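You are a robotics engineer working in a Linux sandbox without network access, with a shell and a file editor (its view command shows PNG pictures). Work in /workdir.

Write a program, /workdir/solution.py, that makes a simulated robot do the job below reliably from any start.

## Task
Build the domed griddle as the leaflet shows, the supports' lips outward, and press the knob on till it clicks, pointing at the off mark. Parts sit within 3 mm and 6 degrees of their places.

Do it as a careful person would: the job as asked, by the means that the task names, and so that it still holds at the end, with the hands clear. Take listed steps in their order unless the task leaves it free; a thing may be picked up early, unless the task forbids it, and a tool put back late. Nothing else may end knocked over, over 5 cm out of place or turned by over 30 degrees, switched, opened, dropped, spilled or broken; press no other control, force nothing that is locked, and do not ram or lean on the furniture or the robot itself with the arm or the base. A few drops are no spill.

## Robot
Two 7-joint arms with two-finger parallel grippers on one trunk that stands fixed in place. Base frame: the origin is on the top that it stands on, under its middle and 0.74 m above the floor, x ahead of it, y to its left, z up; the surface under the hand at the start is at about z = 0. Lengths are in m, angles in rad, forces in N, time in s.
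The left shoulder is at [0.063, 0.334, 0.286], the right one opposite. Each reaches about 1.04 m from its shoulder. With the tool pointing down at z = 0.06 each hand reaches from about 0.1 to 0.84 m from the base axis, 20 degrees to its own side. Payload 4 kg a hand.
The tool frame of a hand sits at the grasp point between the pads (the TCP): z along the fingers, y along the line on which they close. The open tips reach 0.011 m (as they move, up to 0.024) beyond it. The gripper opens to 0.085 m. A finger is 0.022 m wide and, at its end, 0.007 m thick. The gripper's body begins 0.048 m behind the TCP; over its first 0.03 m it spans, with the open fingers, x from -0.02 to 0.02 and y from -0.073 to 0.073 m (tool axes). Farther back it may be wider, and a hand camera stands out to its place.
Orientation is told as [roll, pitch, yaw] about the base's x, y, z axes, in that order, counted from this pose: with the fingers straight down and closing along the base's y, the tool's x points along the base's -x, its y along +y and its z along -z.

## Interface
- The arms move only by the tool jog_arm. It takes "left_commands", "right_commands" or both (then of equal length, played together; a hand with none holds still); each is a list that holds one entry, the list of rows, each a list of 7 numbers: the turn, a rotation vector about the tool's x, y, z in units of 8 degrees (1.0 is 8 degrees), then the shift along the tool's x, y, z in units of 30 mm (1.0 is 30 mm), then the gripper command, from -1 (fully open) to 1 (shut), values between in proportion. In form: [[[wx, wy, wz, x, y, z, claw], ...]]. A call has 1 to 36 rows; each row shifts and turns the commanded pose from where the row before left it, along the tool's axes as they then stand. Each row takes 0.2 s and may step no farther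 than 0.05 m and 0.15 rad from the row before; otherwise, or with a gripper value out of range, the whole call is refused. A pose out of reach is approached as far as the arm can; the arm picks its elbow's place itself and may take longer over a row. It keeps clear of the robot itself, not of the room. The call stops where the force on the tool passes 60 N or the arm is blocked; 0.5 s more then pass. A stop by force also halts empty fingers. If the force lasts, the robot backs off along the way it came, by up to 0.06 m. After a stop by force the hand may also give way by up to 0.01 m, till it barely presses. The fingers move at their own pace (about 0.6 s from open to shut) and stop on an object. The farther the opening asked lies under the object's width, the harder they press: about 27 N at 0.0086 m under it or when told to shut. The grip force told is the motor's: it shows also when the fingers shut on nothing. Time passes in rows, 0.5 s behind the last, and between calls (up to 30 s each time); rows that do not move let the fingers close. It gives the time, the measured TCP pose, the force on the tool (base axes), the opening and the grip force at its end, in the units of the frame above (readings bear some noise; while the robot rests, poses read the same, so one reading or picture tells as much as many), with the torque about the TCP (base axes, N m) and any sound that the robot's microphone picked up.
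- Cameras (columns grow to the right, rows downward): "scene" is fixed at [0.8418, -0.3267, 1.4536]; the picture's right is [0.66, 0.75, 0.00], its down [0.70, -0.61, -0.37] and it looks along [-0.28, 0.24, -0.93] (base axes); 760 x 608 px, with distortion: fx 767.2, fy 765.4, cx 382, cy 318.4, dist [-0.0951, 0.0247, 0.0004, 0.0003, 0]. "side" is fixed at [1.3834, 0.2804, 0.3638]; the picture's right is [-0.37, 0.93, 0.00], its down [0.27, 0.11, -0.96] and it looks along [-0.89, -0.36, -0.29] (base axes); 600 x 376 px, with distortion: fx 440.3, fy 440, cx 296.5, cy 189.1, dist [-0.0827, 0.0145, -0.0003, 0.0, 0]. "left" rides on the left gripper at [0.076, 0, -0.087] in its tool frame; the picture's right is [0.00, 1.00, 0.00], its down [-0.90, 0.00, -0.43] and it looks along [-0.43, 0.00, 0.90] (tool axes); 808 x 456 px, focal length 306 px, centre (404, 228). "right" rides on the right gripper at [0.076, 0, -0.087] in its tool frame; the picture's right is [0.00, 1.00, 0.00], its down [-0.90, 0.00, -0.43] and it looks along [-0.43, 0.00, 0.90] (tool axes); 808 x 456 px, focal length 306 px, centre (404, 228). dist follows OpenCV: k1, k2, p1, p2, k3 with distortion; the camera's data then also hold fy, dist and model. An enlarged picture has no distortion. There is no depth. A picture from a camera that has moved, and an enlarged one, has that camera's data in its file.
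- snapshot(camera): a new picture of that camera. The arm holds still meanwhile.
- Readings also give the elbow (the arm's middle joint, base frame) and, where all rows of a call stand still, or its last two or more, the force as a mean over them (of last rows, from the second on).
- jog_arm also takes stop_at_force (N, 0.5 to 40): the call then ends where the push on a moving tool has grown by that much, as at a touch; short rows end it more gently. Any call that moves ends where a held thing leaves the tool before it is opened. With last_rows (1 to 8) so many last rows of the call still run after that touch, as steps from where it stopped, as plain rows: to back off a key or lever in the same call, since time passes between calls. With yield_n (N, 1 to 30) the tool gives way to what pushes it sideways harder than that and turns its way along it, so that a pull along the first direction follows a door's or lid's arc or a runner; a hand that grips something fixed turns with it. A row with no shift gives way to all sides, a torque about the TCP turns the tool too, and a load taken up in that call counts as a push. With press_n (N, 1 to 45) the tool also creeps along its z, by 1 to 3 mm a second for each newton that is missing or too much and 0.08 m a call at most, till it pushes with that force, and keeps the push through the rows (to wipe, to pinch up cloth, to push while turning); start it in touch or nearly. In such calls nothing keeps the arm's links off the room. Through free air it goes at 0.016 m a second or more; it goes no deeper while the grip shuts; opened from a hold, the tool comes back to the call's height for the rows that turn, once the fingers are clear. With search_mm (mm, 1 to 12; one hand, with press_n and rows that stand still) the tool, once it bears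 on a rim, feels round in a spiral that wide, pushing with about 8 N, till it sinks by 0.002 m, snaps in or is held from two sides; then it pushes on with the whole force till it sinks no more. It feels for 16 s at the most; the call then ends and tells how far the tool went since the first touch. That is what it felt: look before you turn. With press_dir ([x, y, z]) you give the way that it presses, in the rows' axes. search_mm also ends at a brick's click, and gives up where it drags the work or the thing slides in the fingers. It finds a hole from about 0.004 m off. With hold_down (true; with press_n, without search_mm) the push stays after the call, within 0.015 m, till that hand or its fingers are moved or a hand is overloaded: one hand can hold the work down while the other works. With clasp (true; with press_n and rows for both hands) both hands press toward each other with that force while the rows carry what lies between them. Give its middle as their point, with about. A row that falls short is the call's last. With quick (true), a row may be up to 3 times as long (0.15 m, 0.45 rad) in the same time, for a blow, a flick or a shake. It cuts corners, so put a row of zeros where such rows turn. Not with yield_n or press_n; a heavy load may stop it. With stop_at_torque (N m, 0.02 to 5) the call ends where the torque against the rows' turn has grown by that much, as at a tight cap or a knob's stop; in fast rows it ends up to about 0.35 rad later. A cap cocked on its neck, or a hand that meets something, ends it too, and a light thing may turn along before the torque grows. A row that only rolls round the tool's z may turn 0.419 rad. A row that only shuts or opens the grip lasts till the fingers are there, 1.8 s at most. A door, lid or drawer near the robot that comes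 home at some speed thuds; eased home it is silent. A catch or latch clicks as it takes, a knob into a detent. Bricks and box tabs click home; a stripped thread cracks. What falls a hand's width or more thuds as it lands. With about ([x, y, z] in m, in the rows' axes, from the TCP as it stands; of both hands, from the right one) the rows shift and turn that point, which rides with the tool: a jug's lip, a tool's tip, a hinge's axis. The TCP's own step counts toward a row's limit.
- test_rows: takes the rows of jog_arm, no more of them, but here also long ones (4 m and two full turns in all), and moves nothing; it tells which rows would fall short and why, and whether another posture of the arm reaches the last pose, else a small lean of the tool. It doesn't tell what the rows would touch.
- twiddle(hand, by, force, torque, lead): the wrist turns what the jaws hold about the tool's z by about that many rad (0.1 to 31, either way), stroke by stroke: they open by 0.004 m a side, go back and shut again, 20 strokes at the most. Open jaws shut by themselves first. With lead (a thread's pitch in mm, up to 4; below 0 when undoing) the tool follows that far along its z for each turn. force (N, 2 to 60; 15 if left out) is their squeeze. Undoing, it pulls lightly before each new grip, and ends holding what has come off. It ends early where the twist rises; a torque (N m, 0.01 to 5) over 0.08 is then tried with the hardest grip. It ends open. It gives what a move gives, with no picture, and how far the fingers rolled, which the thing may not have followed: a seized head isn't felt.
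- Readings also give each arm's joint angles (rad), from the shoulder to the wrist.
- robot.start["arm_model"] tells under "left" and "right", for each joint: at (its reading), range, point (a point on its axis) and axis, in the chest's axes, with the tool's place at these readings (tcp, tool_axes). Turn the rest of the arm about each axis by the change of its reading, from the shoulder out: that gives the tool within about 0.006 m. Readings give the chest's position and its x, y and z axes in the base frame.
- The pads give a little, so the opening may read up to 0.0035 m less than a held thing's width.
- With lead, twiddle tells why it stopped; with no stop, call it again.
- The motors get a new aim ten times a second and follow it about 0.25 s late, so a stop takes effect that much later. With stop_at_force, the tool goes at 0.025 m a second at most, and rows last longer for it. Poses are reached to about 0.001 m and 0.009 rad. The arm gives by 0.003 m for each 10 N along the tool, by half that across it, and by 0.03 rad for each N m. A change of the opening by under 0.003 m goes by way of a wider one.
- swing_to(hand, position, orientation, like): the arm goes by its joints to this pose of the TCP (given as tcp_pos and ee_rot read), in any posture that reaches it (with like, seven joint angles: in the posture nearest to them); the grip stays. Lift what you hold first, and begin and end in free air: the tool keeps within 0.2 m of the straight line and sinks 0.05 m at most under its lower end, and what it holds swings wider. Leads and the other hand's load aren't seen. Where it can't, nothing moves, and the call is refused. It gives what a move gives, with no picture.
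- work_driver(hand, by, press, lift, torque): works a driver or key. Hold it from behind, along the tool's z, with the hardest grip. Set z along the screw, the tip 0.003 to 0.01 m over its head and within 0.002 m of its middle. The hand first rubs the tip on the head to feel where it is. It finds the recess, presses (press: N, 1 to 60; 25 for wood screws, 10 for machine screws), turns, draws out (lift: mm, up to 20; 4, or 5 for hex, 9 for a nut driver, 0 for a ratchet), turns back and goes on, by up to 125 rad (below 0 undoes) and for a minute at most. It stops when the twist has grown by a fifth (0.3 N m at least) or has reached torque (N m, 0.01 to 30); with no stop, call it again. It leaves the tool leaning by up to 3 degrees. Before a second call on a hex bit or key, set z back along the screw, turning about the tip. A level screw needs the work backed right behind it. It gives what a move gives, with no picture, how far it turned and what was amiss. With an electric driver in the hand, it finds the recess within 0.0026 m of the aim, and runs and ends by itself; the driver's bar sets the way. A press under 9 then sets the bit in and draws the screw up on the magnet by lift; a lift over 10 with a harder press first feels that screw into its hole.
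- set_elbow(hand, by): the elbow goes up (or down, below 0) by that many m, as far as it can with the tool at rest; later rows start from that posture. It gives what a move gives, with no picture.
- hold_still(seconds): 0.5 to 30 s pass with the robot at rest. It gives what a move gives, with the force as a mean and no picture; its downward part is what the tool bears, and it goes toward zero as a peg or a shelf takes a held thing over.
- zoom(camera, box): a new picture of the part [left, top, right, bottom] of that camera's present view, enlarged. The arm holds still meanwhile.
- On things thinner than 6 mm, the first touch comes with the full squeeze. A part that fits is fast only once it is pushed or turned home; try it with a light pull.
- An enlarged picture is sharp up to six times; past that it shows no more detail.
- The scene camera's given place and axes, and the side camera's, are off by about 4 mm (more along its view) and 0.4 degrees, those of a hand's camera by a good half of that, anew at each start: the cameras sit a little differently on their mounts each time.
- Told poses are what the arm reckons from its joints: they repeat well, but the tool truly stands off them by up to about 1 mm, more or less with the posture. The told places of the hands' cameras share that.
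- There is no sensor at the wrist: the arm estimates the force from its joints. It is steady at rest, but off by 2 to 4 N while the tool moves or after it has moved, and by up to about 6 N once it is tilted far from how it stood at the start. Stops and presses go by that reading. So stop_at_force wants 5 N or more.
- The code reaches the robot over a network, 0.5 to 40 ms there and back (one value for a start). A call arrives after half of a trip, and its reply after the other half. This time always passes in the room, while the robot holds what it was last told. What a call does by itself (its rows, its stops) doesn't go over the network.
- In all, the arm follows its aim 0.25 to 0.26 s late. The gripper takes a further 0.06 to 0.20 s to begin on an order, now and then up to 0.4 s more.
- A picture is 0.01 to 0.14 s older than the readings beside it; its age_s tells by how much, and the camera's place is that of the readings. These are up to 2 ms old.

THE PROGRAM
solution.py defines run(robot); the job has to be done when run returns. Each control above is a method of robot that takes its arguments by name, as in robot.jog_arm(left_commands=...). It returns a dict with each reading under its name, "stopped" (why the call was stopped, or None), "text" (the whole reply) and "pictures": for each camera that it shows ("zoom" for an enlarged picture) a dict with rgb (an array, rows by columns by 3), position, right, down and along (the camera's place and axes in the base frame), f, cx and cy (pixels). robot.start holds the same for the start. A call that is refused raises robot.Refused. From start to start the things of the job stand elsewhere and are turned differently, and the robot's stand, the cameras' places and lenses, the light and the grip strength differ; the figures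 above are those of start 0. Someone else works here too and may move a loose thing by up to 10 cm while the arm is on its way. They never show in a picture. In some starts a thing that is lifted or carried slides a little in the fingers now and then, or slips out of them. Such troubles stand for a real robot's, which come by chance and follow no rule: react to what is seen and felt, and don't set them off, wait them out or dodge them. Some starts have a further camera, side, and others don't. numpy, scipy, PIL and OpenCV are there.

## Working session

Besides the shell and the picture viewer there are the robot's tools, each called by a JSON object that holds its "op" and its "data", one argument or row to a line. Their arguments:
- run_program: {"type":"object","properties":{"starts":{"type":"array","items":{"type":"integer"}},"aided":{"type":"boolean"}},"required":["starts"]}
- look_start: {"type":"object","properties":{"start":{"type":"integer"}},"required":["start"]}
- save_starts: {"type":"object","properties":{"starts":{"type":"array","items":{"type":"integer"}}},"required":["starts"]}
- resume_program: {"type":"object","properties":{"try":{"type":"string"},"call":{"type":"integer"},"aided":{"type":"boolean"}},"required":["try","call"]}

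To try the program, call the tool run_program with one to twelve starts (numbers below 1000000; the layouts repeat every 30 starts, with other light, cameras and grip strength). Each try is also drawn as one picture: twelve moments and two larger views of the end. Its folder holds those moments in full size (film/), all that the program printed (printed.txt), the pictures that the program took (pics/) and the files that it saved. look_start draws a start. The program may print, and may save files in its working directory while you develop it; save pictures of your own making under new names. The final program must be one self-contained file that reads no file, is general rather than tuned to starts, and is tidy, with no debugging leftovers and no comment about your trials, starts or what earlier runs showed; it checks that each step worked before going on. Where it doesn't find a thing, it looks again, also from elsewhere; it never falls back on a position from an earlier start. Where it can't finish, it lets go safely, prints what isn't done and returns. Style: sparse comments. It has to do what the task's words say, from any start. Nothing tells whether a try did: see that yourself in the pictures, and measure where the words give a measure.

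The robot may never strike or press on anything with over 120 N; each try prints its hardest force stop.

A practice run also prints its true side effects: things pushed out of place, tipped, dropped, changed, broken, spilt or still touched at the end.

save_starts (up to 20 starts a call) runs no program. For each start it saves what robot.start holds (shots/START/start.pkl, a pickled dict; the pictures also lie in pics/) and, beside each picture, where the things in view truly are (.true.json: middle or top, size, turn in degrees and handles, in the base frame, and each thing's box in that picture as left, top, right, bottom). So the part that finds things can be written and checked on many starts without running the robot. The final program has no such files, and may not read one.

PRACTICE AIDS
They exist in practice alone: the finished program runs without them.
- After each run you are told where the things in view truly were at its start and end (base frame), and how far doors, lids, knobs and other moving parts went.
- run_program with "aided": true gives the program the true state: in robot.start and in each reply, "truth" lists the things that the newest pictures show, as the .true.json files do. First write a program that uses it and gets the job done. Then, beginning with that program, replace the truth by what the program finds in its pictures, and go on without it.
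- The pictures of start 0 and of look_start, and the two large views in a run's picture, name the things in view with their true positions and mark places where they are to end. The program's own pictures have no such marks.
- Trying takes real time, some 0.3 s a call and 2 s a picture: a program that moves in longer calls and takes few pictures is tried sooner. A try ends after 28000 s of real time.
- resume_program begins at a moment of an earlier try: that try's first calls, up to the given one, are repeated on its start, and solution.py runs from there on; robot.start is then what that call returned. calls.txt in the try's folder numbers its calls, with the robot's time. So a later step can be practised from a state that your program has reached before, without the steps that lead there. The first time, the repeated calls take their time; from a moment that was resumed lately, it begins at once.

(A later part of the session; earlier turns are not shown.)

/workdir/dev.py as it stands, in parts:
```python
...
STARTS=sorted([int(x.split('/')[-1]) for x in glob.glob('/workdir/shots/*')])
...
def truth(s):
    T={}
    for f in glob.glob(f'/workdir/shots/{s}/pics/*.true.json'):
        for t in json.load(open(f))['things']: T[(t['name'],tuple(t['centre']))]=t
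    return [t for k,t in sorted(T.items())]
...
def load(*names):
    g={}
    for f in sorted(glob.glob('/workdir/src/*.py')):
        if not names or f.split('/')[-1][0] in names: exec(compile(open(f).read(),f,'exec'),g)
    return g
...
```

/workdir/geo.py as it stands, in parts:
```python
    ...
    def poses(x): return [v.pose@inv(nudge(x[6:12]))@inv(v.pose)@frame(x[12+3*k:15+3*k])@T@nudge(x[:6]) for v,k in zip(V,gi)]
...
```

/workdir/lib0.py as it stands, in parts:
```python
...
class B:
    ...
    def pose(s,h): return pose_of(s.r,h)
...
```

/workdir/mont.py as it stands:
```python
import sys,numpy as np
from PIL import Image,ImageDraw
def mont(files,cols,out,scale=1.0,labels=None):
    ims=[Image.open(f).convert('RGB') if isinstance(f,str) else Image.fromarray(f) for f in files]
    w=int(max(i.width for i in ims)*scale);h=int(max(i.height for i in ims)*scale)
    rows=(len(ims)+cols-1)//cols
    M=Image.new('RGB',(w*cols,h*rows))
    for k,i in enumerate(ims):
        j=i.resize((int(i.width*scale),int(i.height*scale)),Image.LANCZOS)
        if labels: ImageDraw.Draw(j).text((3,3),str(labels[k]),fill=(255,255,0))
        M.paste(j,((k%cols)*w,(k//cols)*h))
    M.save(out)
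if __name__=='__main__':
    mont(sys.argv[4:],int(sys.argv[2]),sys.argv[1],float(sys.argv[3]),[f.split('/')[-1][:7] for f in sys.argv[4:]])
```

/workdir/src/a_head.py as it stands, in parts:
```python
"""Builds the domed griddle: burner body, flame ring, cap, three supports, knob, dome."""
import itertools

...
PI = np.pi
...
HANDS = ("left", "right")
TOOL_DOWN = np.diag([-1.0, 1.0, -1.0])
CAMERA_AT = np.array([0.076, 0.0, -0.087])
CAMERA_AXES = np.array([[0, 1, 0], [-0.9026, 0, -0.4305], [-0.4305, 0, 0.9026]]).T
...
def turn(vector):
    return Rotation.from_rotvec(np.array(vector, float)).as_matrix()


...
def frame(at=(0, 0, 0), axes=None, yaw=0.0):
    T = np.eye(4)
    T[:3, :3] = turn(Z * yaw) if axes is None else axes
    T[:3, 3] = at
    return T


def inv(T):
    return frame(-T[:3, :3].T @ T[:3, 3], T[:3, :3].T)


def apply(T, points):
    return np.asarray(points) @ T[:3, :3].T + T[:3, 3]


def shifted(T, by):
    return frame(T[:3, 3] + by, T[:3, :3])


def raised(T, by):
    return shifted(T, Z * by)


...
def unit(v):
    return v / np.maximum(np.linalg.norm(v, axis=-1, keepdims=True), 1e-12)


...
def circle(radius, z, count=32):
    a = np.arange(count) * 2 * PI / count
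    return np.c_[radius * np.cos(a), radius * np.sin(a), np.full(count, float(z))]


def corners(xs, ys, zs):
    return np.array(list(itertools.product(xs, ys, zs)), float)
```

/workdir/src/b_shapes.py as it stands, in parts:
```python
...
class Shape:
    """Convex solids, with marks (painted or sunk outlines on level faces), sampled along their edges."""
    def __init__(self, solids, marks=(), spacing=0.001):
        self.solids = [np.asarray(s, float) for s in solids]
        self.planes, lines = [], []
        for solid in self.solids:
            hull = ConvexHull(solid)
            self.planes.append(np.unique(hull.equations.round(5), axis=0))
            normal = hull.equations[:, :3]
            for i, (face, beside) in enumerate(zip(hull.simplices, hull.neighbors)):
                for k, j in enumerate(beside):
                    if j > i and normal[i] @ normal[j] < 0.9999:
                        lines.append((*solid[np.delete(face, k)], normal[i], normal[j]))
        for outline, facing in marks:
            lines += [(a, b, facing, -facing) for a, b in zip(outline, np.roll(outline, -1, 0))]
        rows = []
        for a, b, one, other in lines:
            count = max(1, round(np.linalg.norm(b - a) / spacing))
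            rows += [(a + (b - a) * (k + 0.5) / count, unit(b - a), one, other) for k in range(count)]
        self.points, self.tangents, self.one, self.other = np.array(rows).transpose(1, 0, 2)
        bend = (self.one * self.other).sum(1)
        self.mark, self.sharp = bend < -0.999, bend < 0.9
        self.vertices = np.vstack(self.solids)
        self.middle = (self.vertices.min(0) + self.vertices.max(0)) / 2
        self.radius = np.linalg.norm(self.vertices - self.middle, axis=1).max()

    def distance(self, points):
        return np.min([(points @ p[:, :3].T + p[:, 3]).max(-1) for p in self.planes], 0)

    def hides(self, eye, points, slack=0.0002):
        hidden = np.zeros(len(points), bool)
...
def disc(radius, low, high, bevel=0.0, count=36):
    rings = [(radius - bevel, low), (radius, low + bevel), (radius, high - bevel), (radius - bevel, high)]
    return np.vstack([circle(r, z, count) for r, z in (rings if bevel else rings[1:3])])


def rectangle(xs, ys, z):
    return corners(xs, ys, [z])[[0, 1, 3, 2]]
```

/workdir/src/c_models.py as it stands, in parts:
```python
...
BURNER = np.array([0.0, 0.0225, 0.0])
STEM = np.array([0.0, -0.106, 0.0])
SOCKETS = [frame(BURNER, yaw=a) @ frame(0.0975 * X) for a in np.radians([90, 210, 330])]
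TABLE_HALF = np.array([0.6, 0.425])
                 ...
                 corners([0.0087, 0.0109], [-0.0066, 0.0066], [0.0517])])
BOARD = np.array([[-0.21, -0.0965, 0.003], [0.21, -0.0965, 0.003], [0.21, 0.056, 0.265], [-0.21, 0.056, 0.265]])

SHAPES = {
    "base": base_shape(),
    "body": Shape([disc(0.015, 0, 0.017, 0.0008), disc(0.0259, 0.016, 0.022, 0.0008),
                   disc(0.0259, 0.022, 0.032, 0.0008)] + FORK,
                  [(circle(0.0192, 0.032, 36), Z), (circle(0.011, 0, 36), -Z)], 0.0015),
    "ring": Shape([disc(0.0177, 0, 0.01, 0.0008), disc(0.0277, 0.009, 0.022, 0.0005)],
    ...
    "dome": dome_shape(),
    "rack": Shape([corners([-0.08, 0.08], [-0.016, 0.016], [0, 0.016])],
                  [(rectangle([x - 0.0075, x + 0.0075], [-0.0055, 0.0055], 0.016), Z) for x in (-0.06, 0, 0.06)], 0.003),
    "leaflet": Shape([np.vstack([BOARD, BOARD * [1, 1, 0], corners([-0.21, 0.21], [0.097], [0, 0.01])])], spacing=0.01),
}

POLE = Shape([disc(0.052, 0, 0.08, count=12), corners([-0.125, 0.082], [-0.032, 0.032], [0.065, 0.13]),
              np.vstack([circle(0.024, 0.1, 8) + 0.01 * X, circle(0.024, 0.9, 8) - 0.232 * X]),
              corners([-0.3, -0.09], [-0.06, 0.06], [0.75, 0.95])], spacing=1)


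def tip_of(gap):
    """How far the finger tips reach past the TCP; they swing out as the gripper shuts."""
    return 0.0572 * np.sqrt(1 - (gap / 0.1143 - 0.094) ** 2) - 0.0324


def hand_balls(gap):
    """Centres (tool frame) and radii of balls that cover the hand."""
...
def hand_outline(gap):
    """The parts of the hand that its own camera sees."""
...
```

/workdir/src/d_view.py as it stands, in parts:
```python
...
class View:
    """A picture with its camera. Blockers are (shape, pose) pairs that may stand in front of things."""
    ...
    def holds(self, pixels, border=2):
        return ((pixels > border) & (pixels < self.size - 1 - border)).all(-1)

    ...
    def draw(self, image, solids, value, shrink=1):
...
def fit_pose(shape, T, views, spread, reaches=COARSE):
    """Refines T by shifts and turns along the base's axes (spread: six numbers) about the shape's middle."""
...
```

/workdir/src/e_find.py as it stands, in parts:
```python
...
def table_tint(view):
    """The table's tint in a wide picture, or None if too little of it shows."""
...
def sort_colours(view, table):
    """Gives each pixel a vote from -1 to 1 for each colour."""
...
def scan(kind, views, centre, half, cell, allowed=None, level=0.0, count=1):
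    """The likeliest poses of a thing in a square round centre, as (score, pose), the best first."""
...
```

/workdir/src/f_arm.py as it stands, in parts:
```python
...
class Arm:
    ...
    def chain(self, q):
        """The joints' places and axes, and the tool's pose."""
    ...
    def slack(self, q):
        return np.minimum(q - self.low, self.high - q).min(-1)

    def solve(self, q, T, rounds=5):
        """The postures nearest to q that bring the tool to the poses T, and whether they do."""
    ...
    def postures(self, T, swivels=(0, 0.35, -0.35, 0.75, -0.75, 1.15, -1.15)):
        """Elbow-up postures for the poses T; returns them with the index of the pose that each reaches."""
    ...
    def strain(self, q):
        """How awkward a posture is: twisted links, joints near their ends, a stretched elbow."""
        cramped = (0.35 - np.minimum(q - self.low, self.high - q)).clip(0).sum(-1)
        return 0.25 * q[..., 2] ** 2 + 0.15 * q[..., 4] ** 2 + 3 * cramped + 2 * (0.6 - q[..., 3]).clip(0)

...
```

View /workdir/v/a.png

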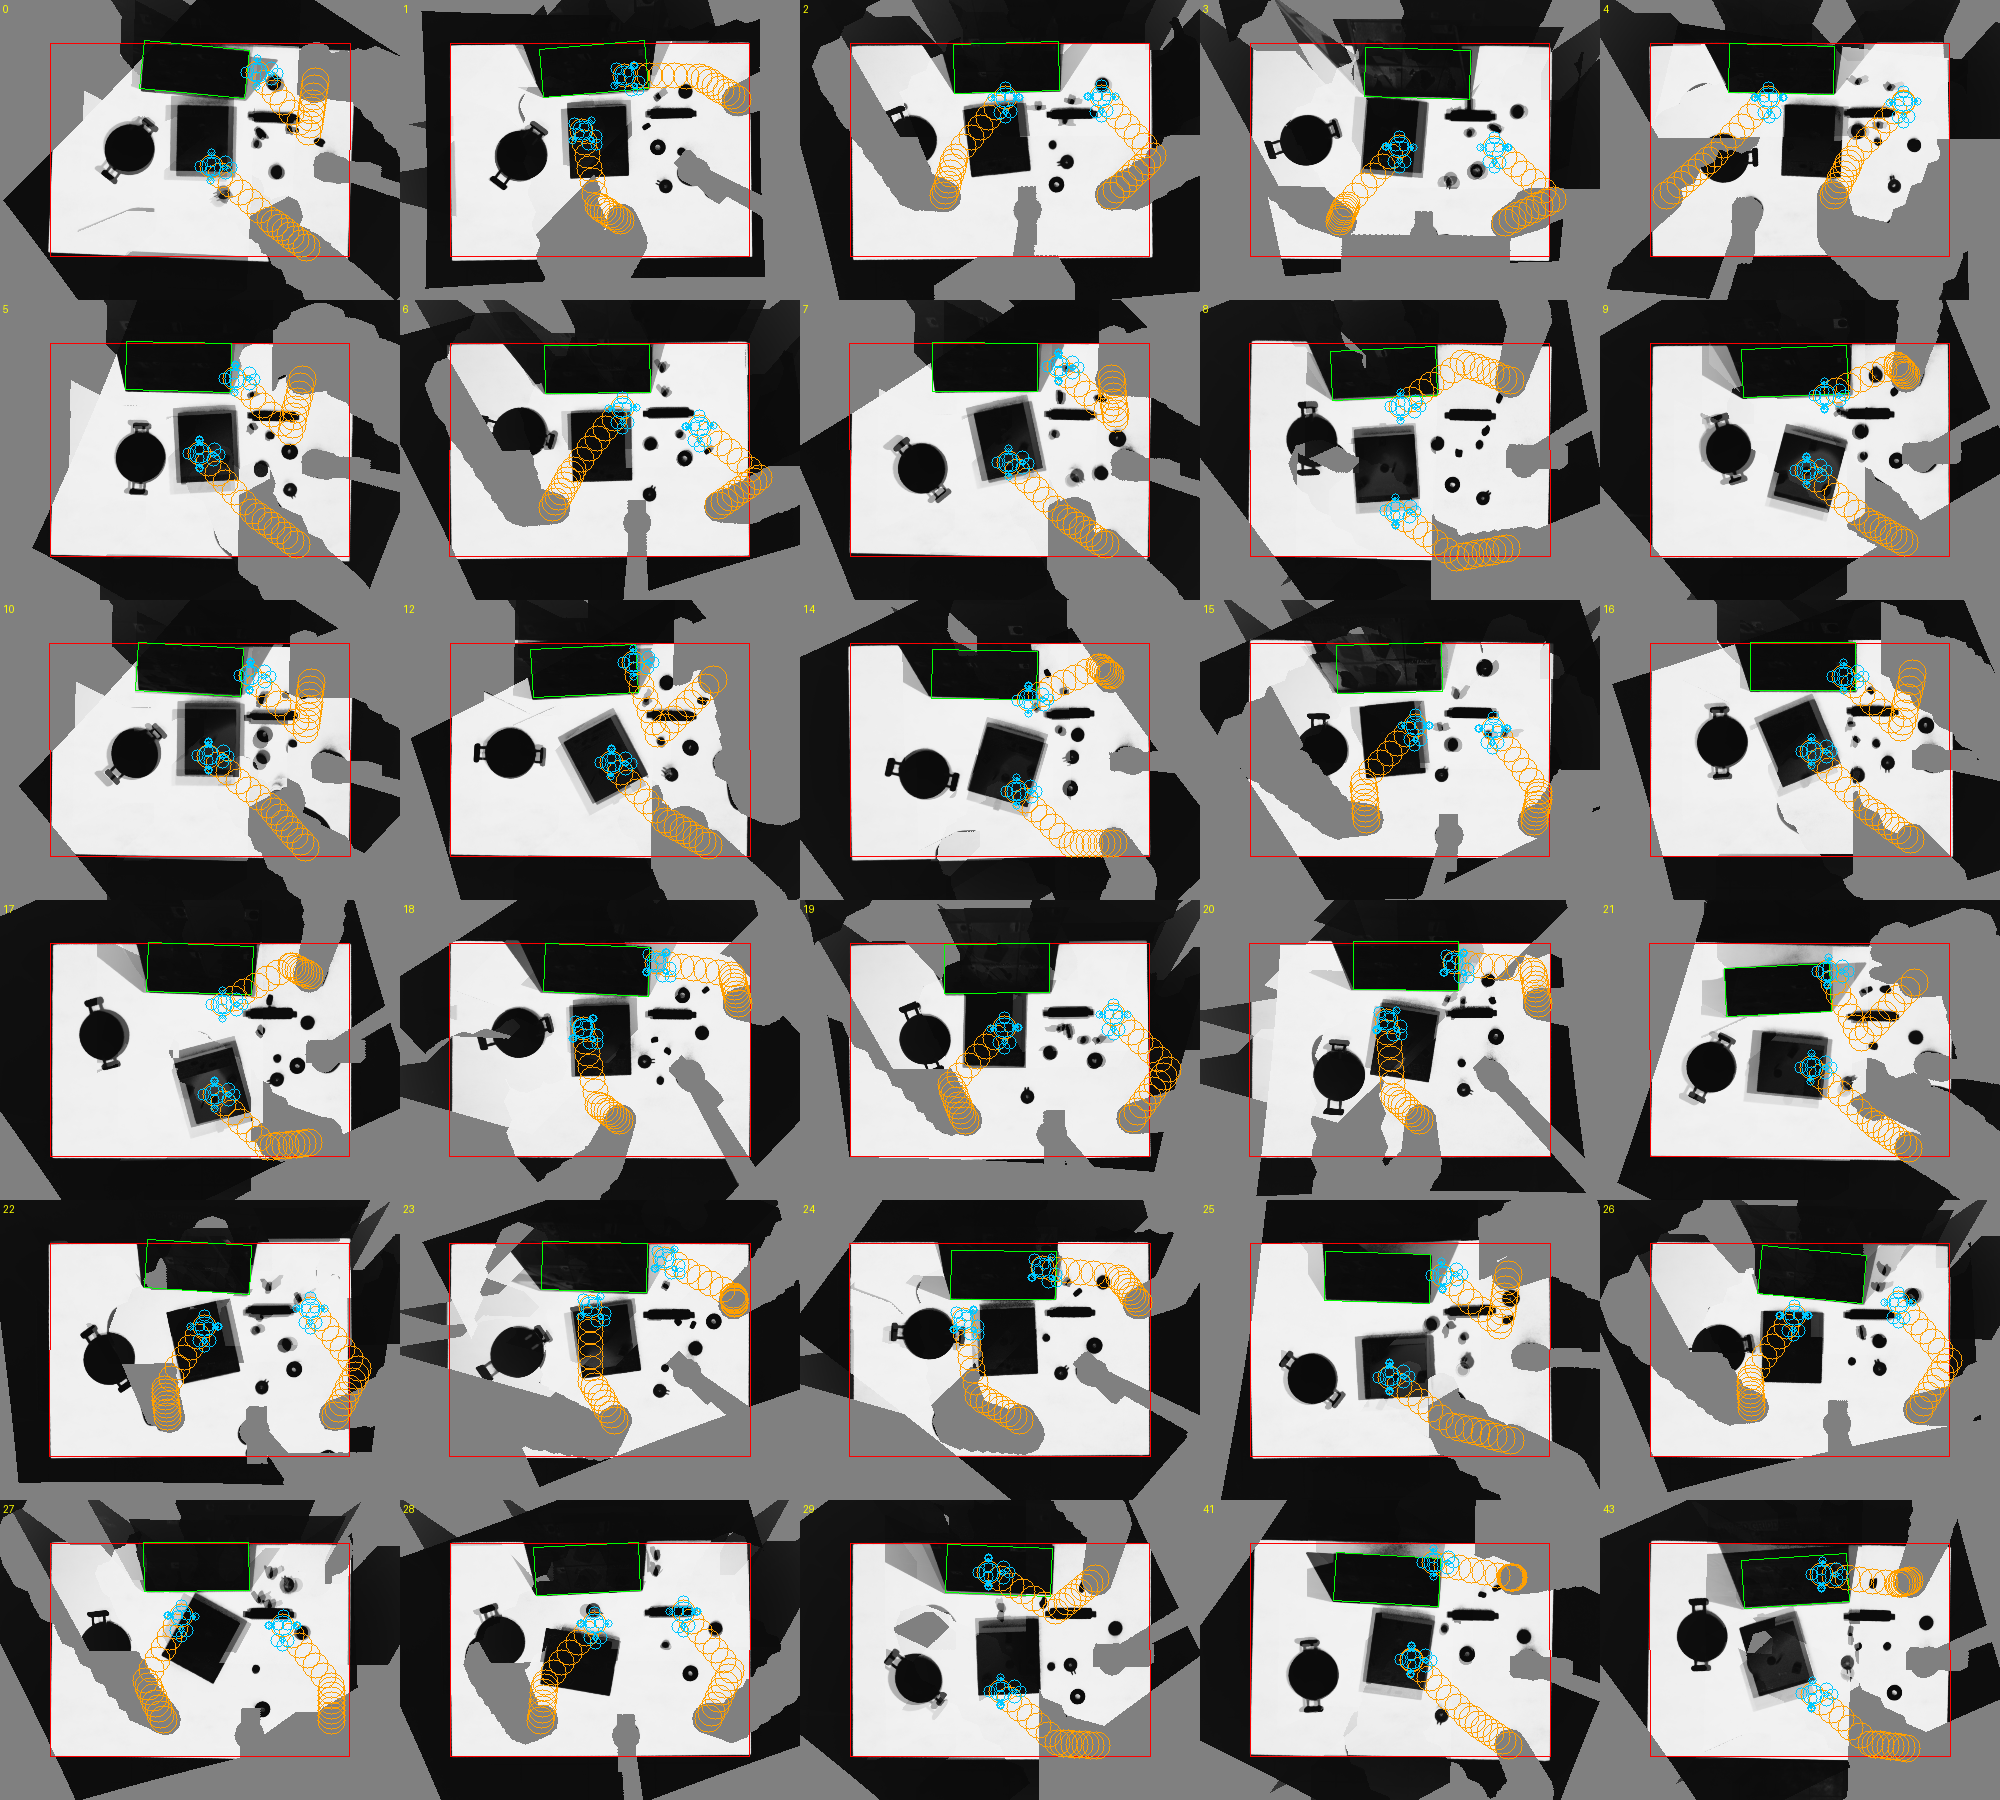

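```bash
cd /workdir && python3 - <<'EOF'
s=open('src/a_head.py').read()
s=s.replace('''    return np.array(list(itertools.product(xs, ys, zs)), float)
''','''    return np.array(list(itertools.product(xs, ys, zs)), float)


BALL = unit(np.delete(corners((-1, 0, 1), (-1, 0, 1), (-1, 0, 1)), 13, 0))
''')
s=s.replace('''def shifted(T, by):
    return frame(T[:3, 3] + by, T[:3, :3])
''','''def apply_each(poses, points):
    return points @ poses[:, :3, :3].transpose(0, 2, 1) + poses[:, None, :3, 3]


def shifted(T, by):
    T = T.copy()
    T[..., :3, 3] += by
    return T
''')
open('src/a_head.py','w').write(s)
s=open('src/b_shapes.py').read()
s=s.replace('''        self.middle = (self.vertices.min(0) + self.vertices.max(0)) / 2
''','''        self.middle = (self.vertices.min(0) + self.vertices.max(0)) / 2
        self.half = self.vertices.max(0) - self.middle
        self.bounds = [np.vstack([p, np.c_[BALL, -(s @ BALL.T).max(0)]]) for p, s in zip(self.planes, self.solids)]
''')
s=s.replace("for p in self.planes], 0)\n\n    def hides","for p in self.bounds], 0)\n\n    def hides")
open('src/b_shapes.py','w').write(s)
s=open('src/c_models.py').read()
s=s.replace('''BOARD = np''','''RACK_HOLES = [frame((x, 0, 0.005)) for x in (-0.06, 0, 0.06)]
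BOARD = np''')
s=s.replace('''    "rack": Shape([corners([-0.08, 0.08], [-0.016, 0.016], [0, 0.016])],
                  [(rectangle([x - 0.0075, x + 0.0075], [-0.0055, 0.0055], 0.016), Z) for x in (-0.06, 0, 0.06)], 0.003),
''','''    "rack": Shape([corners([-0.08, 0.08], [-0.016, 0.016], [0, 0.016])],
                  [(apply(T, rectangle([-0.0075, 0.0075], [-0.0055, 0.0055], 0.011)), Z) for T in RACK_HOLES], 0.003),
''')
s=s.replace('''}

POLE = Shape([disc(0.052, 0, 0.08, count=12), corners([-0.125, 0.082], [-0.032, 0.032], [0.065, 0.13]),
              np.vstack([circle(0.024, 0.1, 8) + 0.01 * X, circle(0.024, 0.9, 8) - 0.232 * X]),
              corners([-0.3, -0.09], [-0.06, 0.06], [0.75, 0.95])], spacing=1)
''','''    "trunk": Shape([disc(0.052, 0, 0.08, count=12), corners([-0.125, 0.082], [-0.032, 0.032], [0.065, 0.13]),
                    np.vstack([circle(0.024, 0.1, 8) + 0.01 * X, circle(0.024, 0.9, 8) - 0.232 * X]),
                    corners([-0.3, -0.09], [-0.06, 0.06], [0.75, 0.95])], spacing=1),
    "column": Shape([disc(0.056, 0, 0.33, count=12)], spacing=1),
}

# Where each part ends, on the base; the supports have a socket each.
SEATS = {
    "body": [frame(BURNER + 0.022 * Z)],
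    "ring": [frame(BURNER + 0.045 * Z)],
    "cap": [frame(BURNER + 0.059 * Z)],
    "support": [raised(T, 0.039) for T in SOCKETS],
    "knob": [frame(STEM + 0.039 * Z)],
    "dome": [frame(BURNER + 0.08 * Z)],
}
ROUND = ("ring", "cap")
''')
open('src/c_models.py','w').write(s)
EOF
cat > src/g_room.py <<'EOF'
# ---------------------------------------------------------------- the room, and ways through it

FLOOR = 0.07
LEVERS = np.array([0.8, 0.8, 0.5, 0.6, 0.3, 0.3, 0.1])
BERTHS = {"base": 0.0012, "leaflet": 0.007, "trunk": 0.005, "column": 0.006, "rack": 0.0025}


class Thing:
    def __init__(self, kind, pose):
        self.kind, self.pose, self.shape, self.seat = kind, pose, SHAPES[kind], None

    @property
    def middle(self):
        return apply(self.pose, self.shape.middle)

    @property
    def berth(self):
        return BERTHS.get(self.kind, 0.003 if self.seat is None else 0.0015)

    def distance(self, points):
        return self.shape.distance(apply(inv(self.pose), points))


def spacing(one, other):
    """The least distance between two sets of balls, for each row of them."""
    (a, ra), (b, rb) = [(centres[..., radii > 0.003, :], radii[radii > 0.003]) for centres, radii in (one, other)]
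    squares = (a**2).sum(-1)[..., None] + (b**2).sum(-1)[..., None, :] - 2 * a @ np.swapaxes(b, -1, -2)
    return (np.sqrt(squares.clip(0)) - ra[:, None] - rb).min((-1, -2))


def other(hand):
    return HANDS[hand == "left"]


class Room:
    """What is known of the surroundings. Leeway is distance over berth: under 1 is too close."""

    def __init__(self, rig):
        self.rig, self.arms, self.table, self.walls = rig, rig.arms, None, []
        self.columns = {hand: Thing("column", frame(arm.shoulder * [1, 1, 0])) for hand, arm in self.arms.items()}
        self.things = [Thing("trunk", frame()), *self.columns.values()]
        self.random = np.random.default_rng(0)

    def all(self, kind):
        return [thing for thing in self.things if thing.kind == kind]

    def one(self, kind):
        return next(iter(self.all(kind)), None)

    def set_walls(self):
        """A wall backs the table behind the leaflet; others may stand a little off its ends."""
        back = np.sign(apply(inv(self.table), self.one("leaflet").middle)[1])
        for way, distance in ((back * Y, TABLE_HALF[1] + 0.015), (X, TABLE_HALF[0] + 0.15), (-X, TABLE_HALF[0] + 0.15)):
            way = self.table[:3, :3] @ way
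            self.walls.append((way, way @ self.table[:3, 3] + distance))

    def on_table(self, points, margin=0.0):
        return (np.abs(apply(inv(self.table), points)[..., :2]) < TABLE_HALF - margin).all(-1)

    def leeway(self, centres, radii, skip=()):
        radii = np.broadcast_to(radii, centres.shape[:-1])
        ratio = ((centres[..., 2] - radii) / 0.0012).clip(max=6)
        for way, distance in self.walls:
            ratio = np.minimum(ratio, (distance - centres @ way - radii) / 0.015)
        for thing in self.things:
            if thing not in skip:
                local, shape = apply(inv(thing.pose), centres), thing.shape
                near = (np.abs(local - shape.middle) - shape.half).max(-1) < radii + 6 * thing.berth
                ratio[near] = np.minimum(ratio[near], (shape.distance(local[near]) - radii[near]) / thing.berth)
        return ratio.min(-1)

    def hand_leeway(self, tools, gap, skip=()):
        centres, radii = hand_balls(gap)
        return self.leeway(apply_each(tools, centres), radii, skip)

    def link_leeway(self, hand, q):
        centres, radii = self.arms[hand].balls(self.arms[hand].chain(q)[0])
        return np.minimum(self.leeway(centres[:, 2:9], radii[2:9], [self.columns[hand]]),
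                          self.leeway(centres[:, 9:], radii[9:] + 0.005))

    def balls(self, hand, q=None, gap=None):
        """Balls that cover the arm, its hand and what that holds."""
        arm = self.arms[hand]
        places, _, tools = arm.chain(self.rig.joints(hand) if q is None else q)
        (links, link_radii), (centres, radii) = arm.balls(places), hand_balls(gap or self.rig.gap(hand))
        if self.rig.held[hand]:
            thing, grip = self.rig.held[hand]
            tips = thing.shape.vertices[(thing.shape.vertices @ BALL.T).argmax(0)]
            centres, radii = np.vstack([centres, apply(grip, tips)]), np.r_[radii, np.full(len(tips), 0.0035)]
        return np.concatenate([links, apply_each(tools, centres)], 1), np.r_[link_radii, radii]

    def travel_leeway(self, hand, q):
        centres, radii = self.balls(hand, q)
        held = [load[0] for load in self.rig.held.values() if load]
        return np.min([self.leeway(centres[:, 2:9], radii[2:9] + 0.01, [self.columns[hand]]),
                       self.leeway(centres[:, 9:], radii[9:] + 0.012, held),
                       1 + ((centres[..., 2] - radii).min(1) - FLOOR) / 0.01,
                       spacing((centres, radii), self.balls(other(hand))) / 0.035], 0)

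    def route(self, hand, goal):
        """Postures, joined by straight lines of the joints, that lead to goal; None if there is no way."""
        arm, start = self.arms[hand], self.rig.joints(hand)
        ends = self.travel_leeway(hand, np.array([start, goal])).clip(max=1) - 0.15

        def free(a, b):
            line = np.linspace(a, b, int(np.abs(b - a) @ LEVERS / 0.02) + 3)
            for q in (line[::4], line):
                need = np.minimum(*(end + 8 * np.abs(q - p) @ LEVERS for end, p in zip(ends, (start, goal))))
                if (self.travel_leeway(hand, q) < need.clip(max=0.85)).any():
                    return False
            return True

        def length(a, b):
            return np.abs(a - b).max(-1) + np.abs(a - b) @ LEVERS

        if free(start, goal):
            return [goal]
        after, before = [], []
        for wide in (0.15, 0.3, 0.5, 0.8, 1.0):
            via = start + self.random.uniform(0, 1, (300, 1)) * (goal - start) + self.random.normal(0, wide, (300, 7))
            for end in (start, goal):
                lifted = np.array([raised(arm.tool(end), h) for h in (0.05, 0.1, 0.2, 0.3)])
                via = np.vstack([via, arm.solve(np.tile(end, (4, 1)), lifted, 8)[0]])
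            via = via[(arm.slack(via) > 0.1) & (via[:, 3] > 0.3) & (np.abs(via[:, 5]) > 0.15)]
            via = via[self.travel_leeway(hand, via) > 1]
            for q in via[np.argsort(length(start, via) + length(via, goal))[:50]]:
                there, on = free(start, q), free(q, goal)
                if there and on:
                    return [q, goal]
                after += [q] * there
                before += [q] * on
            pairs = sorted(itertools.product(after, before),
                           key=lambda p: length(start, p[0]) + length(*p) + length(p[1], goal))
            for a, b in pairs[:60]:
                if free(a, b):
                    return [a, b, goal]
        return None

    def parking(self, hand, busy):
        """Postures, the best first, in which this arm keeps out of the way of the balls in busy."""
        arm = self.arms[hand]
        tools = np.array([frame(arm.shoulder * [1, 1, 0], yaw=a) @ frame((r, 0, z), turn(Z * roll) @ TOOL_DOWN)
                          for a in np.radians(range(-165, 166, 15)) for r, z in ((0.3, 0.3), (0.42, 0.33), (0.3, 0.45))
                          for roll in (0, PI / 2, -PI / 2)])
        q, _ = arm.postures(tools, (0, 0.4, -0.4))
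        centres, radii = self.balls(hand, q)
        leeway = np.minimum(self.link_leeway(hand, q), self.leeway(centres[:, 16:], radii[16:] + 0.02))
        room = np.min([spacing((centres, radii), (row, busy[1])) for row in busy[0]], 0)
        cost = (arm.strain(q) + 0.25 * np.abs(q - self.rig.joints(hand)).max(1) + 2 / leeway.clip(0.1)
                - 25 * room.clip(max=0.13))
        return q[np.argsort(cost)][leeway[np.argsort(cost)] > 1.2]

    def lookouts(self, hand, point, distance):
        """Postures from which the hand's camera sees the point, with their costs."""
        arm = self.arms[hand]
        aim = CAMERA_AT + distance * CAMERA_AXES @ unit(np.array([0, -0.1, 1]))
        tilts = np.repeat([0, 0.3, -0.3, 0.6, -0.6, 0.9], 18)
        tools = np.array([frame(point, yaw=k * PI / 9) @ frame(axes=TOOL_DOWN @ turn(Y * tilt)) @ frame(-aim)
                          for k, tilt in enumerate(tilts)])
        around = point + circle(0.025, 0.005, 4)
        tall = [thing for thing in self.things if thing.kind in ("trunk", "column", "leaflet")]
        hidden = np.array([sum(t.shape.hides(apply(inv(t.pose), eye), apply(inv(t.pose), around)).sum() for t in tall)
                           for eye in apply_each(tools, CAMERA_AT[None])[:, 0]])
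        q, index = arm.postures(tools)
        centres, radii = self.balls(hand, q)
        leeway = np.minimum(self.link_leeway(hand, q), self.leeway(centres[:, 16:], radii[16:] + 0.012))
        keep = (leeway > 1) & ((centres[..., 2] - radii).min(1) > FLOOR)
        cost = (arm.strain(q) + 2 / leeway.clip(0.1) + 2 * tilts[index] ** 2 + hidden[index]
                + 0.15 * np.abs(q - self.rig.joints(hand)).max(1))
        order = np.argsort(cost[keep])
        return q[keep][order], cost[keep][order]


EOF
cat > src/h_grips.py <<'EOF'
# ---------------------------------------------------------------- gripping the small parts

SPARE = 0.013
# Widths across the part's y and x, height of the grip's middle, how far the tips go past it, their lowest place.
GRIPS = {
    "body": (0.0518, 0.0518, 0.024, 0.005, 0.018),
    "ring": (0.0554, 0.0554, 0.0155, 0.006, 0.003),
    "cap": (0.0556, 0.0556, 0.0125, 0.0035, 0.004),
    "knob": (0.033, 0.033, 0.011, 0.006, 0.004),
    "support": (0.0132, 0.0218, 0.03, 0.007, 0.0145),
}


class Plan(SimpleNamespace):
    """What a planner chose."""


def grips(thing, goal):
    """Poses of the tool on the part that suit both its place and the goal; each with a width and a cost."""
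    across_y, across_x, height, bite, lowest = GRIPS[thing.kind]
    found = []
    for yaw, tilt in itertools.product(range(0, 360, 90 if thing.kind == "support" else 15), range(-180, 180, 10)):
        axes = turn(Z * np.radians(yaw)) @ turn(Y * np.radians(tilt)) @ TOOL_DOWN
        leans = np.arccos([np.clip(-T[2, :3] @ axes[:, 2], -1, 1) for T in (thing.pose, goal)])
        if leans.max() > 1.25 or max(abs(T[2, :3] @ axes[:, 1]) for T in (thing.pose, goal)) > 0.6:
            continue
        width, tip = across_x if yaw % 180 else across_y, height * Z + bite * axes[:, 2]
        for T in (thing.pose, goal):
            up = T[2, :3]
            ground = lowest if up[2] > 0.9 else (thing.shape.vertices @ up).min() + 0.002
            ground = max(ground, 0.002 - T[2, 3])
            tip = tip + up * max(0, ground - tip @ up + 0.011 * abs(up @ axes[:, 0]) + width / 2 * abs(up @ axes[:, 1]))
        side, _, depth = (tip - height * Z) @ axes
        tool = frame(tip - tip_of(width) * axes[:, 2], axes)
        centres, radii = hand_balls(width + 0.006)
        if depth > -0.001 and abs(side) < 0.009 and (thing.shape.distance(apply(tool, centres)) - radii).min() > 0.002:
            found.append(Plan(tool=tool, width=width, key=tilt if thing.kind in ROUND else (yaw, tilt),
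                              cost=(leans**2).sum() + 100 * (bite - depth)))
    return found


def backed_off(tools, rise, height):
    """The tool poses lifted straight by rise, and from there up and back till the TCP is that high."""
    near = raised(tools, rise)
    way = Z - tools[..., :3, 2]
    return near, shifted(near, way / way[..., 2:] * (height - near[..., 2:3, 3]).clip(0.02))


def approaches(room, hand, tools, gap, rise, height, skip):
    """For each tool pose: the cost of going there from above, and the posture to start from."""
    arm, cost, start = room.arms[hand], np.full(len(tools), np.inf), np.zeros((len(tools), 7))
    near, far = backed_off(tools, rise, height)
    leeway = np.min([room.hand_leeway(T, gap, skip) for T in (tools, (tools + near) / 2, near, (near + far) / 2, far)], 0)
    fits = np.flatnonzero(leeway > 1)
    q, index = arm.postures(tools[fits]) if len(fits) else ([], [])
    if len(q):
        index = fits[index]
        above, reached = arm.solve(q, far[index], 6)
        links = np.minimum(room.link_leeway(hand, q), room.link_leeway(hand, above))
        total = (np.maximum(arm.strain(q), arm.strain(above)) + 2 / links.clip(0.1) + 2 / leeway[index]
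                 + 0.1 * np.abs(above - room.rig.joints(hand)).max(1))
        for k in np.argsort(-total):
            if reached[k] and links[k] > 1 and above[k, 3] > 0.3:
                cost[index[k]], start[index[k]] = total[k], above[k]
    return cost, start


def beneath(room, thing):
    """The part itself and those that it is to lie on."""
    return [thing] + [t for t in room.things if thing.kind in ROUND and t.seat is not None]


def plan_move(room, thing, goal, hands=HANDS):
    """The best hand and grip for taking a part from where it is to the goal, or None."""
    best, options = None, grips(thing, goal)
    for hand, width in itertools.product(hands, {grip.width for grip in options}):
        group = [grip for grip in options if grip.width == width]
        tools = np.array([grip.tool for grip in group])
        taking, start = approaches(room, hand, thing.pose @ tools, width + SPARE, 0.03, 0.115, [thing])
        if np.isfinite(taking).any():
            giving, _ = approaches(room, hand, goal @ tools, width + 0.008, 0.03, 0.15, beneath(room, thing))
            for grip, cost, q in zip(group, taking, start):
                cost += grip.cost + min(c for g, c in zip(group, giving) if g.key == grip.key)
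                if cost < (best.cost if best else np.inf):
                    best = Plan(hand=hand, tool=grip.tool, width=width, cost=cost, start=q)
    return best


EOF
sed -i 's/^import itertools$/import itertools\nfrom types import SimpleNamespace/' src/a_head.py
cat > fake.py <<'EOF'
from dev import *
import time
g=load('a','b','c','d','e','f','g','h');globals().update(g)
np.set_printoptions(precision=3,suppress=True,linewidth=170)
LIE={}
class FakeRig:
    def __init__(s,d):
        s.arms={h:Arm(d['arm_model'][h],d['chest position']) for h in HANDS}
        s.q={h:np.array(d[h+'_joint angles']) for h in HANDS}; s.held={h:None for h in HANDS}
    def joints(s,h): return s.q[h]
    def gap(s,h): return 0.06
def views_of(d):
    arms={h:Arm(d['arm_model'][h],d['chest position']) for h in HANDS}
    out=[]
    for c in ('scene','left','right'):
        v=View(d['pictures'][c]); sol=list(SHAPES['trunk'].solids)
        for h,a in arms.items():
            pl,ax,T=a.chain(np.array(d[h+'_joint angles'])); C,R=a.balls(pl); T=T[0]
            sol.append(disc(0.062,0,0.3,count=12)+a.shoulder*[1,1,0])
            sol+=[c_+1.15*r*BALL for c_,r in zip(C[0],R)]
            if h==c: sol+=[apply(T,s) for s in hand_outline(d[h+'_finger_gap']).solids]
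            else:
                C,R=hand_balls(d[h+'_finger_gap']); sol+=[c_+(r+0.012)*BALL for c_,r in zip(apply(T,C),R)]
        v.draw(v.clear,sol,0); t=table_tint(v)
        if t is not None: sort_colours(v,t); out.append(v)
    return out
def true_pose(t):
    k=t['name'].split()[-1]; c=np.array(t['centre']); R=turn(Z*np.radians(t['yaw']))
    if k=='support' and t['tilt']>45:
        R=R@(turn(X*PI/2) if c[2]<0.009 else turn(Z*PI/2)@turn(Y*PI/2))
        return k,frame(c-R@SHAPES[k].middle,R)
    if k=='body': c=c-0.007*R[:,0]
    return k,frame([c[0],c[1],t['foot_top_z'][0]],R)
def room_of(s):
    d=start(s); room=Room(FakeRig(d)); V=views_of(d)
    room.table=scan('table',V,(0.35,0),0.5,0.012)[0][1]
    for t in truth(s): room.things.append(Thing(*true_pose(t)))
    room.set_walls()
    r=scan('rack',V,room.table[:2,3],0.66,0.006)[0][1]
    room.things.append(Thing('rack',fit_pose(SHAPES['rack'],r,V,[.005,.005,1e-4,1e-4,1e-4,.05])[0]))
    return room
EOF
cat > t2.py <<'EOF'
from fake import *
from multiprocessing import Pool
def job(s):
    room=room_of(s); o=f'{s:2d} '; B=room.one('base').pose; t0=time.time()
    for k in ('body','ring','cap','support','knob'):
        for th,seat in zip(room.all(k),SEATS[k]):
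            p=plan_move(room,th,B@seat)
            lean=lambda T:np.degrees(np.arccos(np.clip(-T[2,2],-1,1)))
            o+=f'{k[:2]} '+('NONE         |' if p is None else f'{p.hand[0]} {p.cost:4.1f} {lean(th.pose@p.tool):2.0f},{lean(B@seat@p.tool):2.0f} |')
            th.pose=B@seat; th.seat=seat
    return o+f' {time.time()-t0:.1f}s'
cv2.setNumThreads(1)
with Pool(2) as p:
    for o in p.imap(job,STARTS): print(o)
EOF
export OMP_NUM_THREADS=1 OPENBLAS_NUM_THREADS=1; python3 t2.py
```

```text
 0 bo l  1.9  0, 0 |ri l  1.5  0, 0 |ca l  1.5 10,10 |su l  1.8 10,10 |su l  2.1  0, 0 |su NONE         |kn l  1.7  0, 0 | 3.6s
 1 bo r  2.3 10,10 |ri r  1.7 10,10 |ca l  1.6  0, 0 |su l  1.6  0, 0 |su l  1.9  0, 0 |su r  2.0  0, 0 |kn l  3.6 40,40 | 3.9s
 2 bo l  2.0  0, 0 |ri l  1.7  0, 0 |ca r  1.7  0, 0 |su l  2.0  0, 0 |su r  1.7  0, 0 |su l  1.8  0, 0 |kn r  2.0 10,10 | 3.6s
 3 bo l  1.7  0, 0 |ri l  1.5  0, 0 |ca r  1.7  0, 0 |su r  5.4 40,50 |su l  1.8  0, 0 |su NONE         |kn r  1.8  0, 0 | 3.6s
 4 bo r  3.6 30,30 |ri l  1.8 20,20 |ca r  1.9 20,20 |su r  1.6  0, 0 |su r  2.2 10,10 |su r  2.4 30,30 |kn l  2.8 30,30 | 3.1s
 5 bo r  2.2  0, 0 |ri l  2.4 30,30 |ca l  1.5  0, 0 |su r  5.6 40,40 |su l  1.7  0, 0 |su l  1.5  0, 0 |kn l  1.7  0, 0 | 3.7s
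 6 bo l  3.0 30,30 |ri l  1.6 10,10 |ca l  1.5 10,10 |su l  1.6  0, 0 |su r  1.9 10,10 |su l  2.9 30,30 |kn r  1.9  0, 0 | 3.8s
 7 bo l  1.9 10,10 |ri l  1.9 10,10 |ca r  2.6 30,30 |su l  2.6 30,30 |su l  1.9 20,20 |su NONE         |kn l  1.5  0, 0 | 3.4s
 8 bo r  1.8  0, 0 |ri r  1.6  0, 0 |ca l  1.5  0, 0 |su l  3.1 30,30 |su l  1.8  0, 0 |su l  1.7  0, 0 |kn l  1.6  0, 0 | 3.8s
 9 bo l  2.5  0, 0 |ri l  2.6 30,30 |ca l  1.5  0, 0 |su l  3.1 40,40 |su l  1.5  0, 0 |su l  1.7  0, 0 |kn l  1.6  0, 0 | 3.5s
10 bo r  2.0  0, 0 |ri l  1.5  0, 0 |ca l  1.5  0, 0 |su l  4.0 30,30 |su l  2.2 20,20 |su l  4.1 50,40 |kn l  1.7  0, 0 | 3.7s
12 bo l  1.8  0, 0 |ri l  1.6  0, 0 |ca l  1.5  0, 0 |su l  2.8 30,30 |su l  1.7  0, 0 |su l  1.6  0, 0 |kn l  1.5  0, 0 | 3.6s
14 bo l  1.7  0, 0 |ri r  1.7  0, 0 |ca l  1.5  0, 0 |su l  1.7  0, 0 |su l  4.2 40,40 |su l  1.9  0, 0 |kn l  1.7  0, 0 | 3.7s
15 bo r  1.8  0, 0 |ri r  1.6 10,10 |ca l  1.5  0, 0 |su l  1.6 10,10 |su r  1.6  0, 0 |su l  1.7 10,10 |kn r  1.7  0, 0 | 3.6s
16 bo l  2.0  0, 0 |ri l  1.5 10,10 |ca l  1.5 10,10 |su l  2.1 10,10 |su l  1.6  0, 0 |su l  1.6  0, 0 |kn l  1.8  0, 0 | 3.7s
17 bo r  1.8  0, 0 |ri r  2.5 30,30 |ca l  1.6  0, 0 |su l  1.9  0, 0 |su l  1.7  0, 0 |su l  1.6  0, 0 |kn l  1.6  0, 0 | 3.6s
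18 bo r  1.9  0, 0 |ri l  1.5  0, 0 |ca l  1.6  0, 0 |su r  2.2 20,20 |su l  1.9 10,10 |su r  1.8  0, 0 |kn r  2.2 10,10 | 3.5s
19 bo r  1.9  0, 0 |ri l  1.6  0, 0 |ca l  1.6  0, 0 |su l  1.6  0, 0 |su r  4.0 40,50 |su l  1.7  0, 0 |kn r  1.7  0, 0 | 3.7s
20 bo r  2.1  0, 0 |ri l  1.6  0, 0 |ca l  1.5  0, 0 |su l  1.7  0, 0 |su l  1.8 10,10 |su r  1.8  0, 0 |kn l  3.2 40,40 | 3.8s
21 bo l  1.7  0, 0 |ri l  1.6 10,10 |ca l  1.7 10,10 |su l  2.1 20,20 |su l  1.6  0, 0 |su l  1.8 10,10 |kn l  1.7  0, 0 | 3.8s
22 bo l  1.9  0, 0 |ri l  1.6  0, 0 |ca l  1.5  0, 0 |su l  1.8  0, 0 |su r  1.6  0, 0 |su l  1.9  0, 0 |kn r  1.7  0, 0 | 3.9s
23 bo r  2.1  0, 0 |ri l  2.0 20,20 |ca l  2.0 10,10 |su l  1.9  0, 0 |su l  2.2 10,10 |su l  2.1 10,10 |kn r  3.9 30,30 | 3.7s
24 bo r  2.6 20,20 |ri l  2.1 20,20 |ca l  1.7 10,10 |su l  1.6  0, 0 |su l  1.9 10,10 |su l  2.4 20,20 |kn r  1.6  0, 0 | 3.6s
25 bo l  2.0  0, 0 |ri l  2.2 20,20 |ca l  1.5  0, 0 |su l  1.7 10,10 |su l  1.7  0, 0 |su l  1.7  0, 0 |kn l  1.6  0, 0 | 3.8s
26 bo l  2.4 10,10 |ri r  1.6  0, 0 |ca r  1.8 10,10 |su r  3.9 40,50 |su r  2.6 20,20 |su r  2.3 20,20 |kn l  1.7  0, 0 | 3.6s
27 bo r  1.9  0, 0 |ri l  2.5 30,30 |ca r  1.5  0, 0 |su r  2.1  0, 0 |su l  1.6  0, 0 |su r  2.0  0, 0 |kn r  1.6  0, 0 | 3.8s
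28 bo r  1.8  0, 0 |ri l  1.7 10,10 |ca r  1.6  0, 0 |su l  1.5  0, 0 |su r  2.6 30,30 |su NONE         |kn r  1.7  0, 0 | 3.6s
29 bo r  1.9  0, 0 |ri r  1.6  0, 0 |ca l  1.6  0, 0 |su r  5.0 40,40 |su l  1.8  0, 0 |su l  1.6 10,10 |kn l  1.5  0, 0 | 3.7s
41 bo r  1.9  0, 0 |ri l  1.5  0, 0 |ca l  1.7 10,10 |su l  3.1 40,40 |su l  1.8  0, 0 |su l  1.7  0, 0 |kn l  1.5  0, 0 | 3.8s
43 bo r  1.8  0, 0 |ri r  1.5  0, 0 |ca l  1.6  0, 0 |su l  2.3 10,10 |su l  1.5  0, 0 |su l  1.6  0, 0 |kn l  1.7  0, 0 | 3.6s
```

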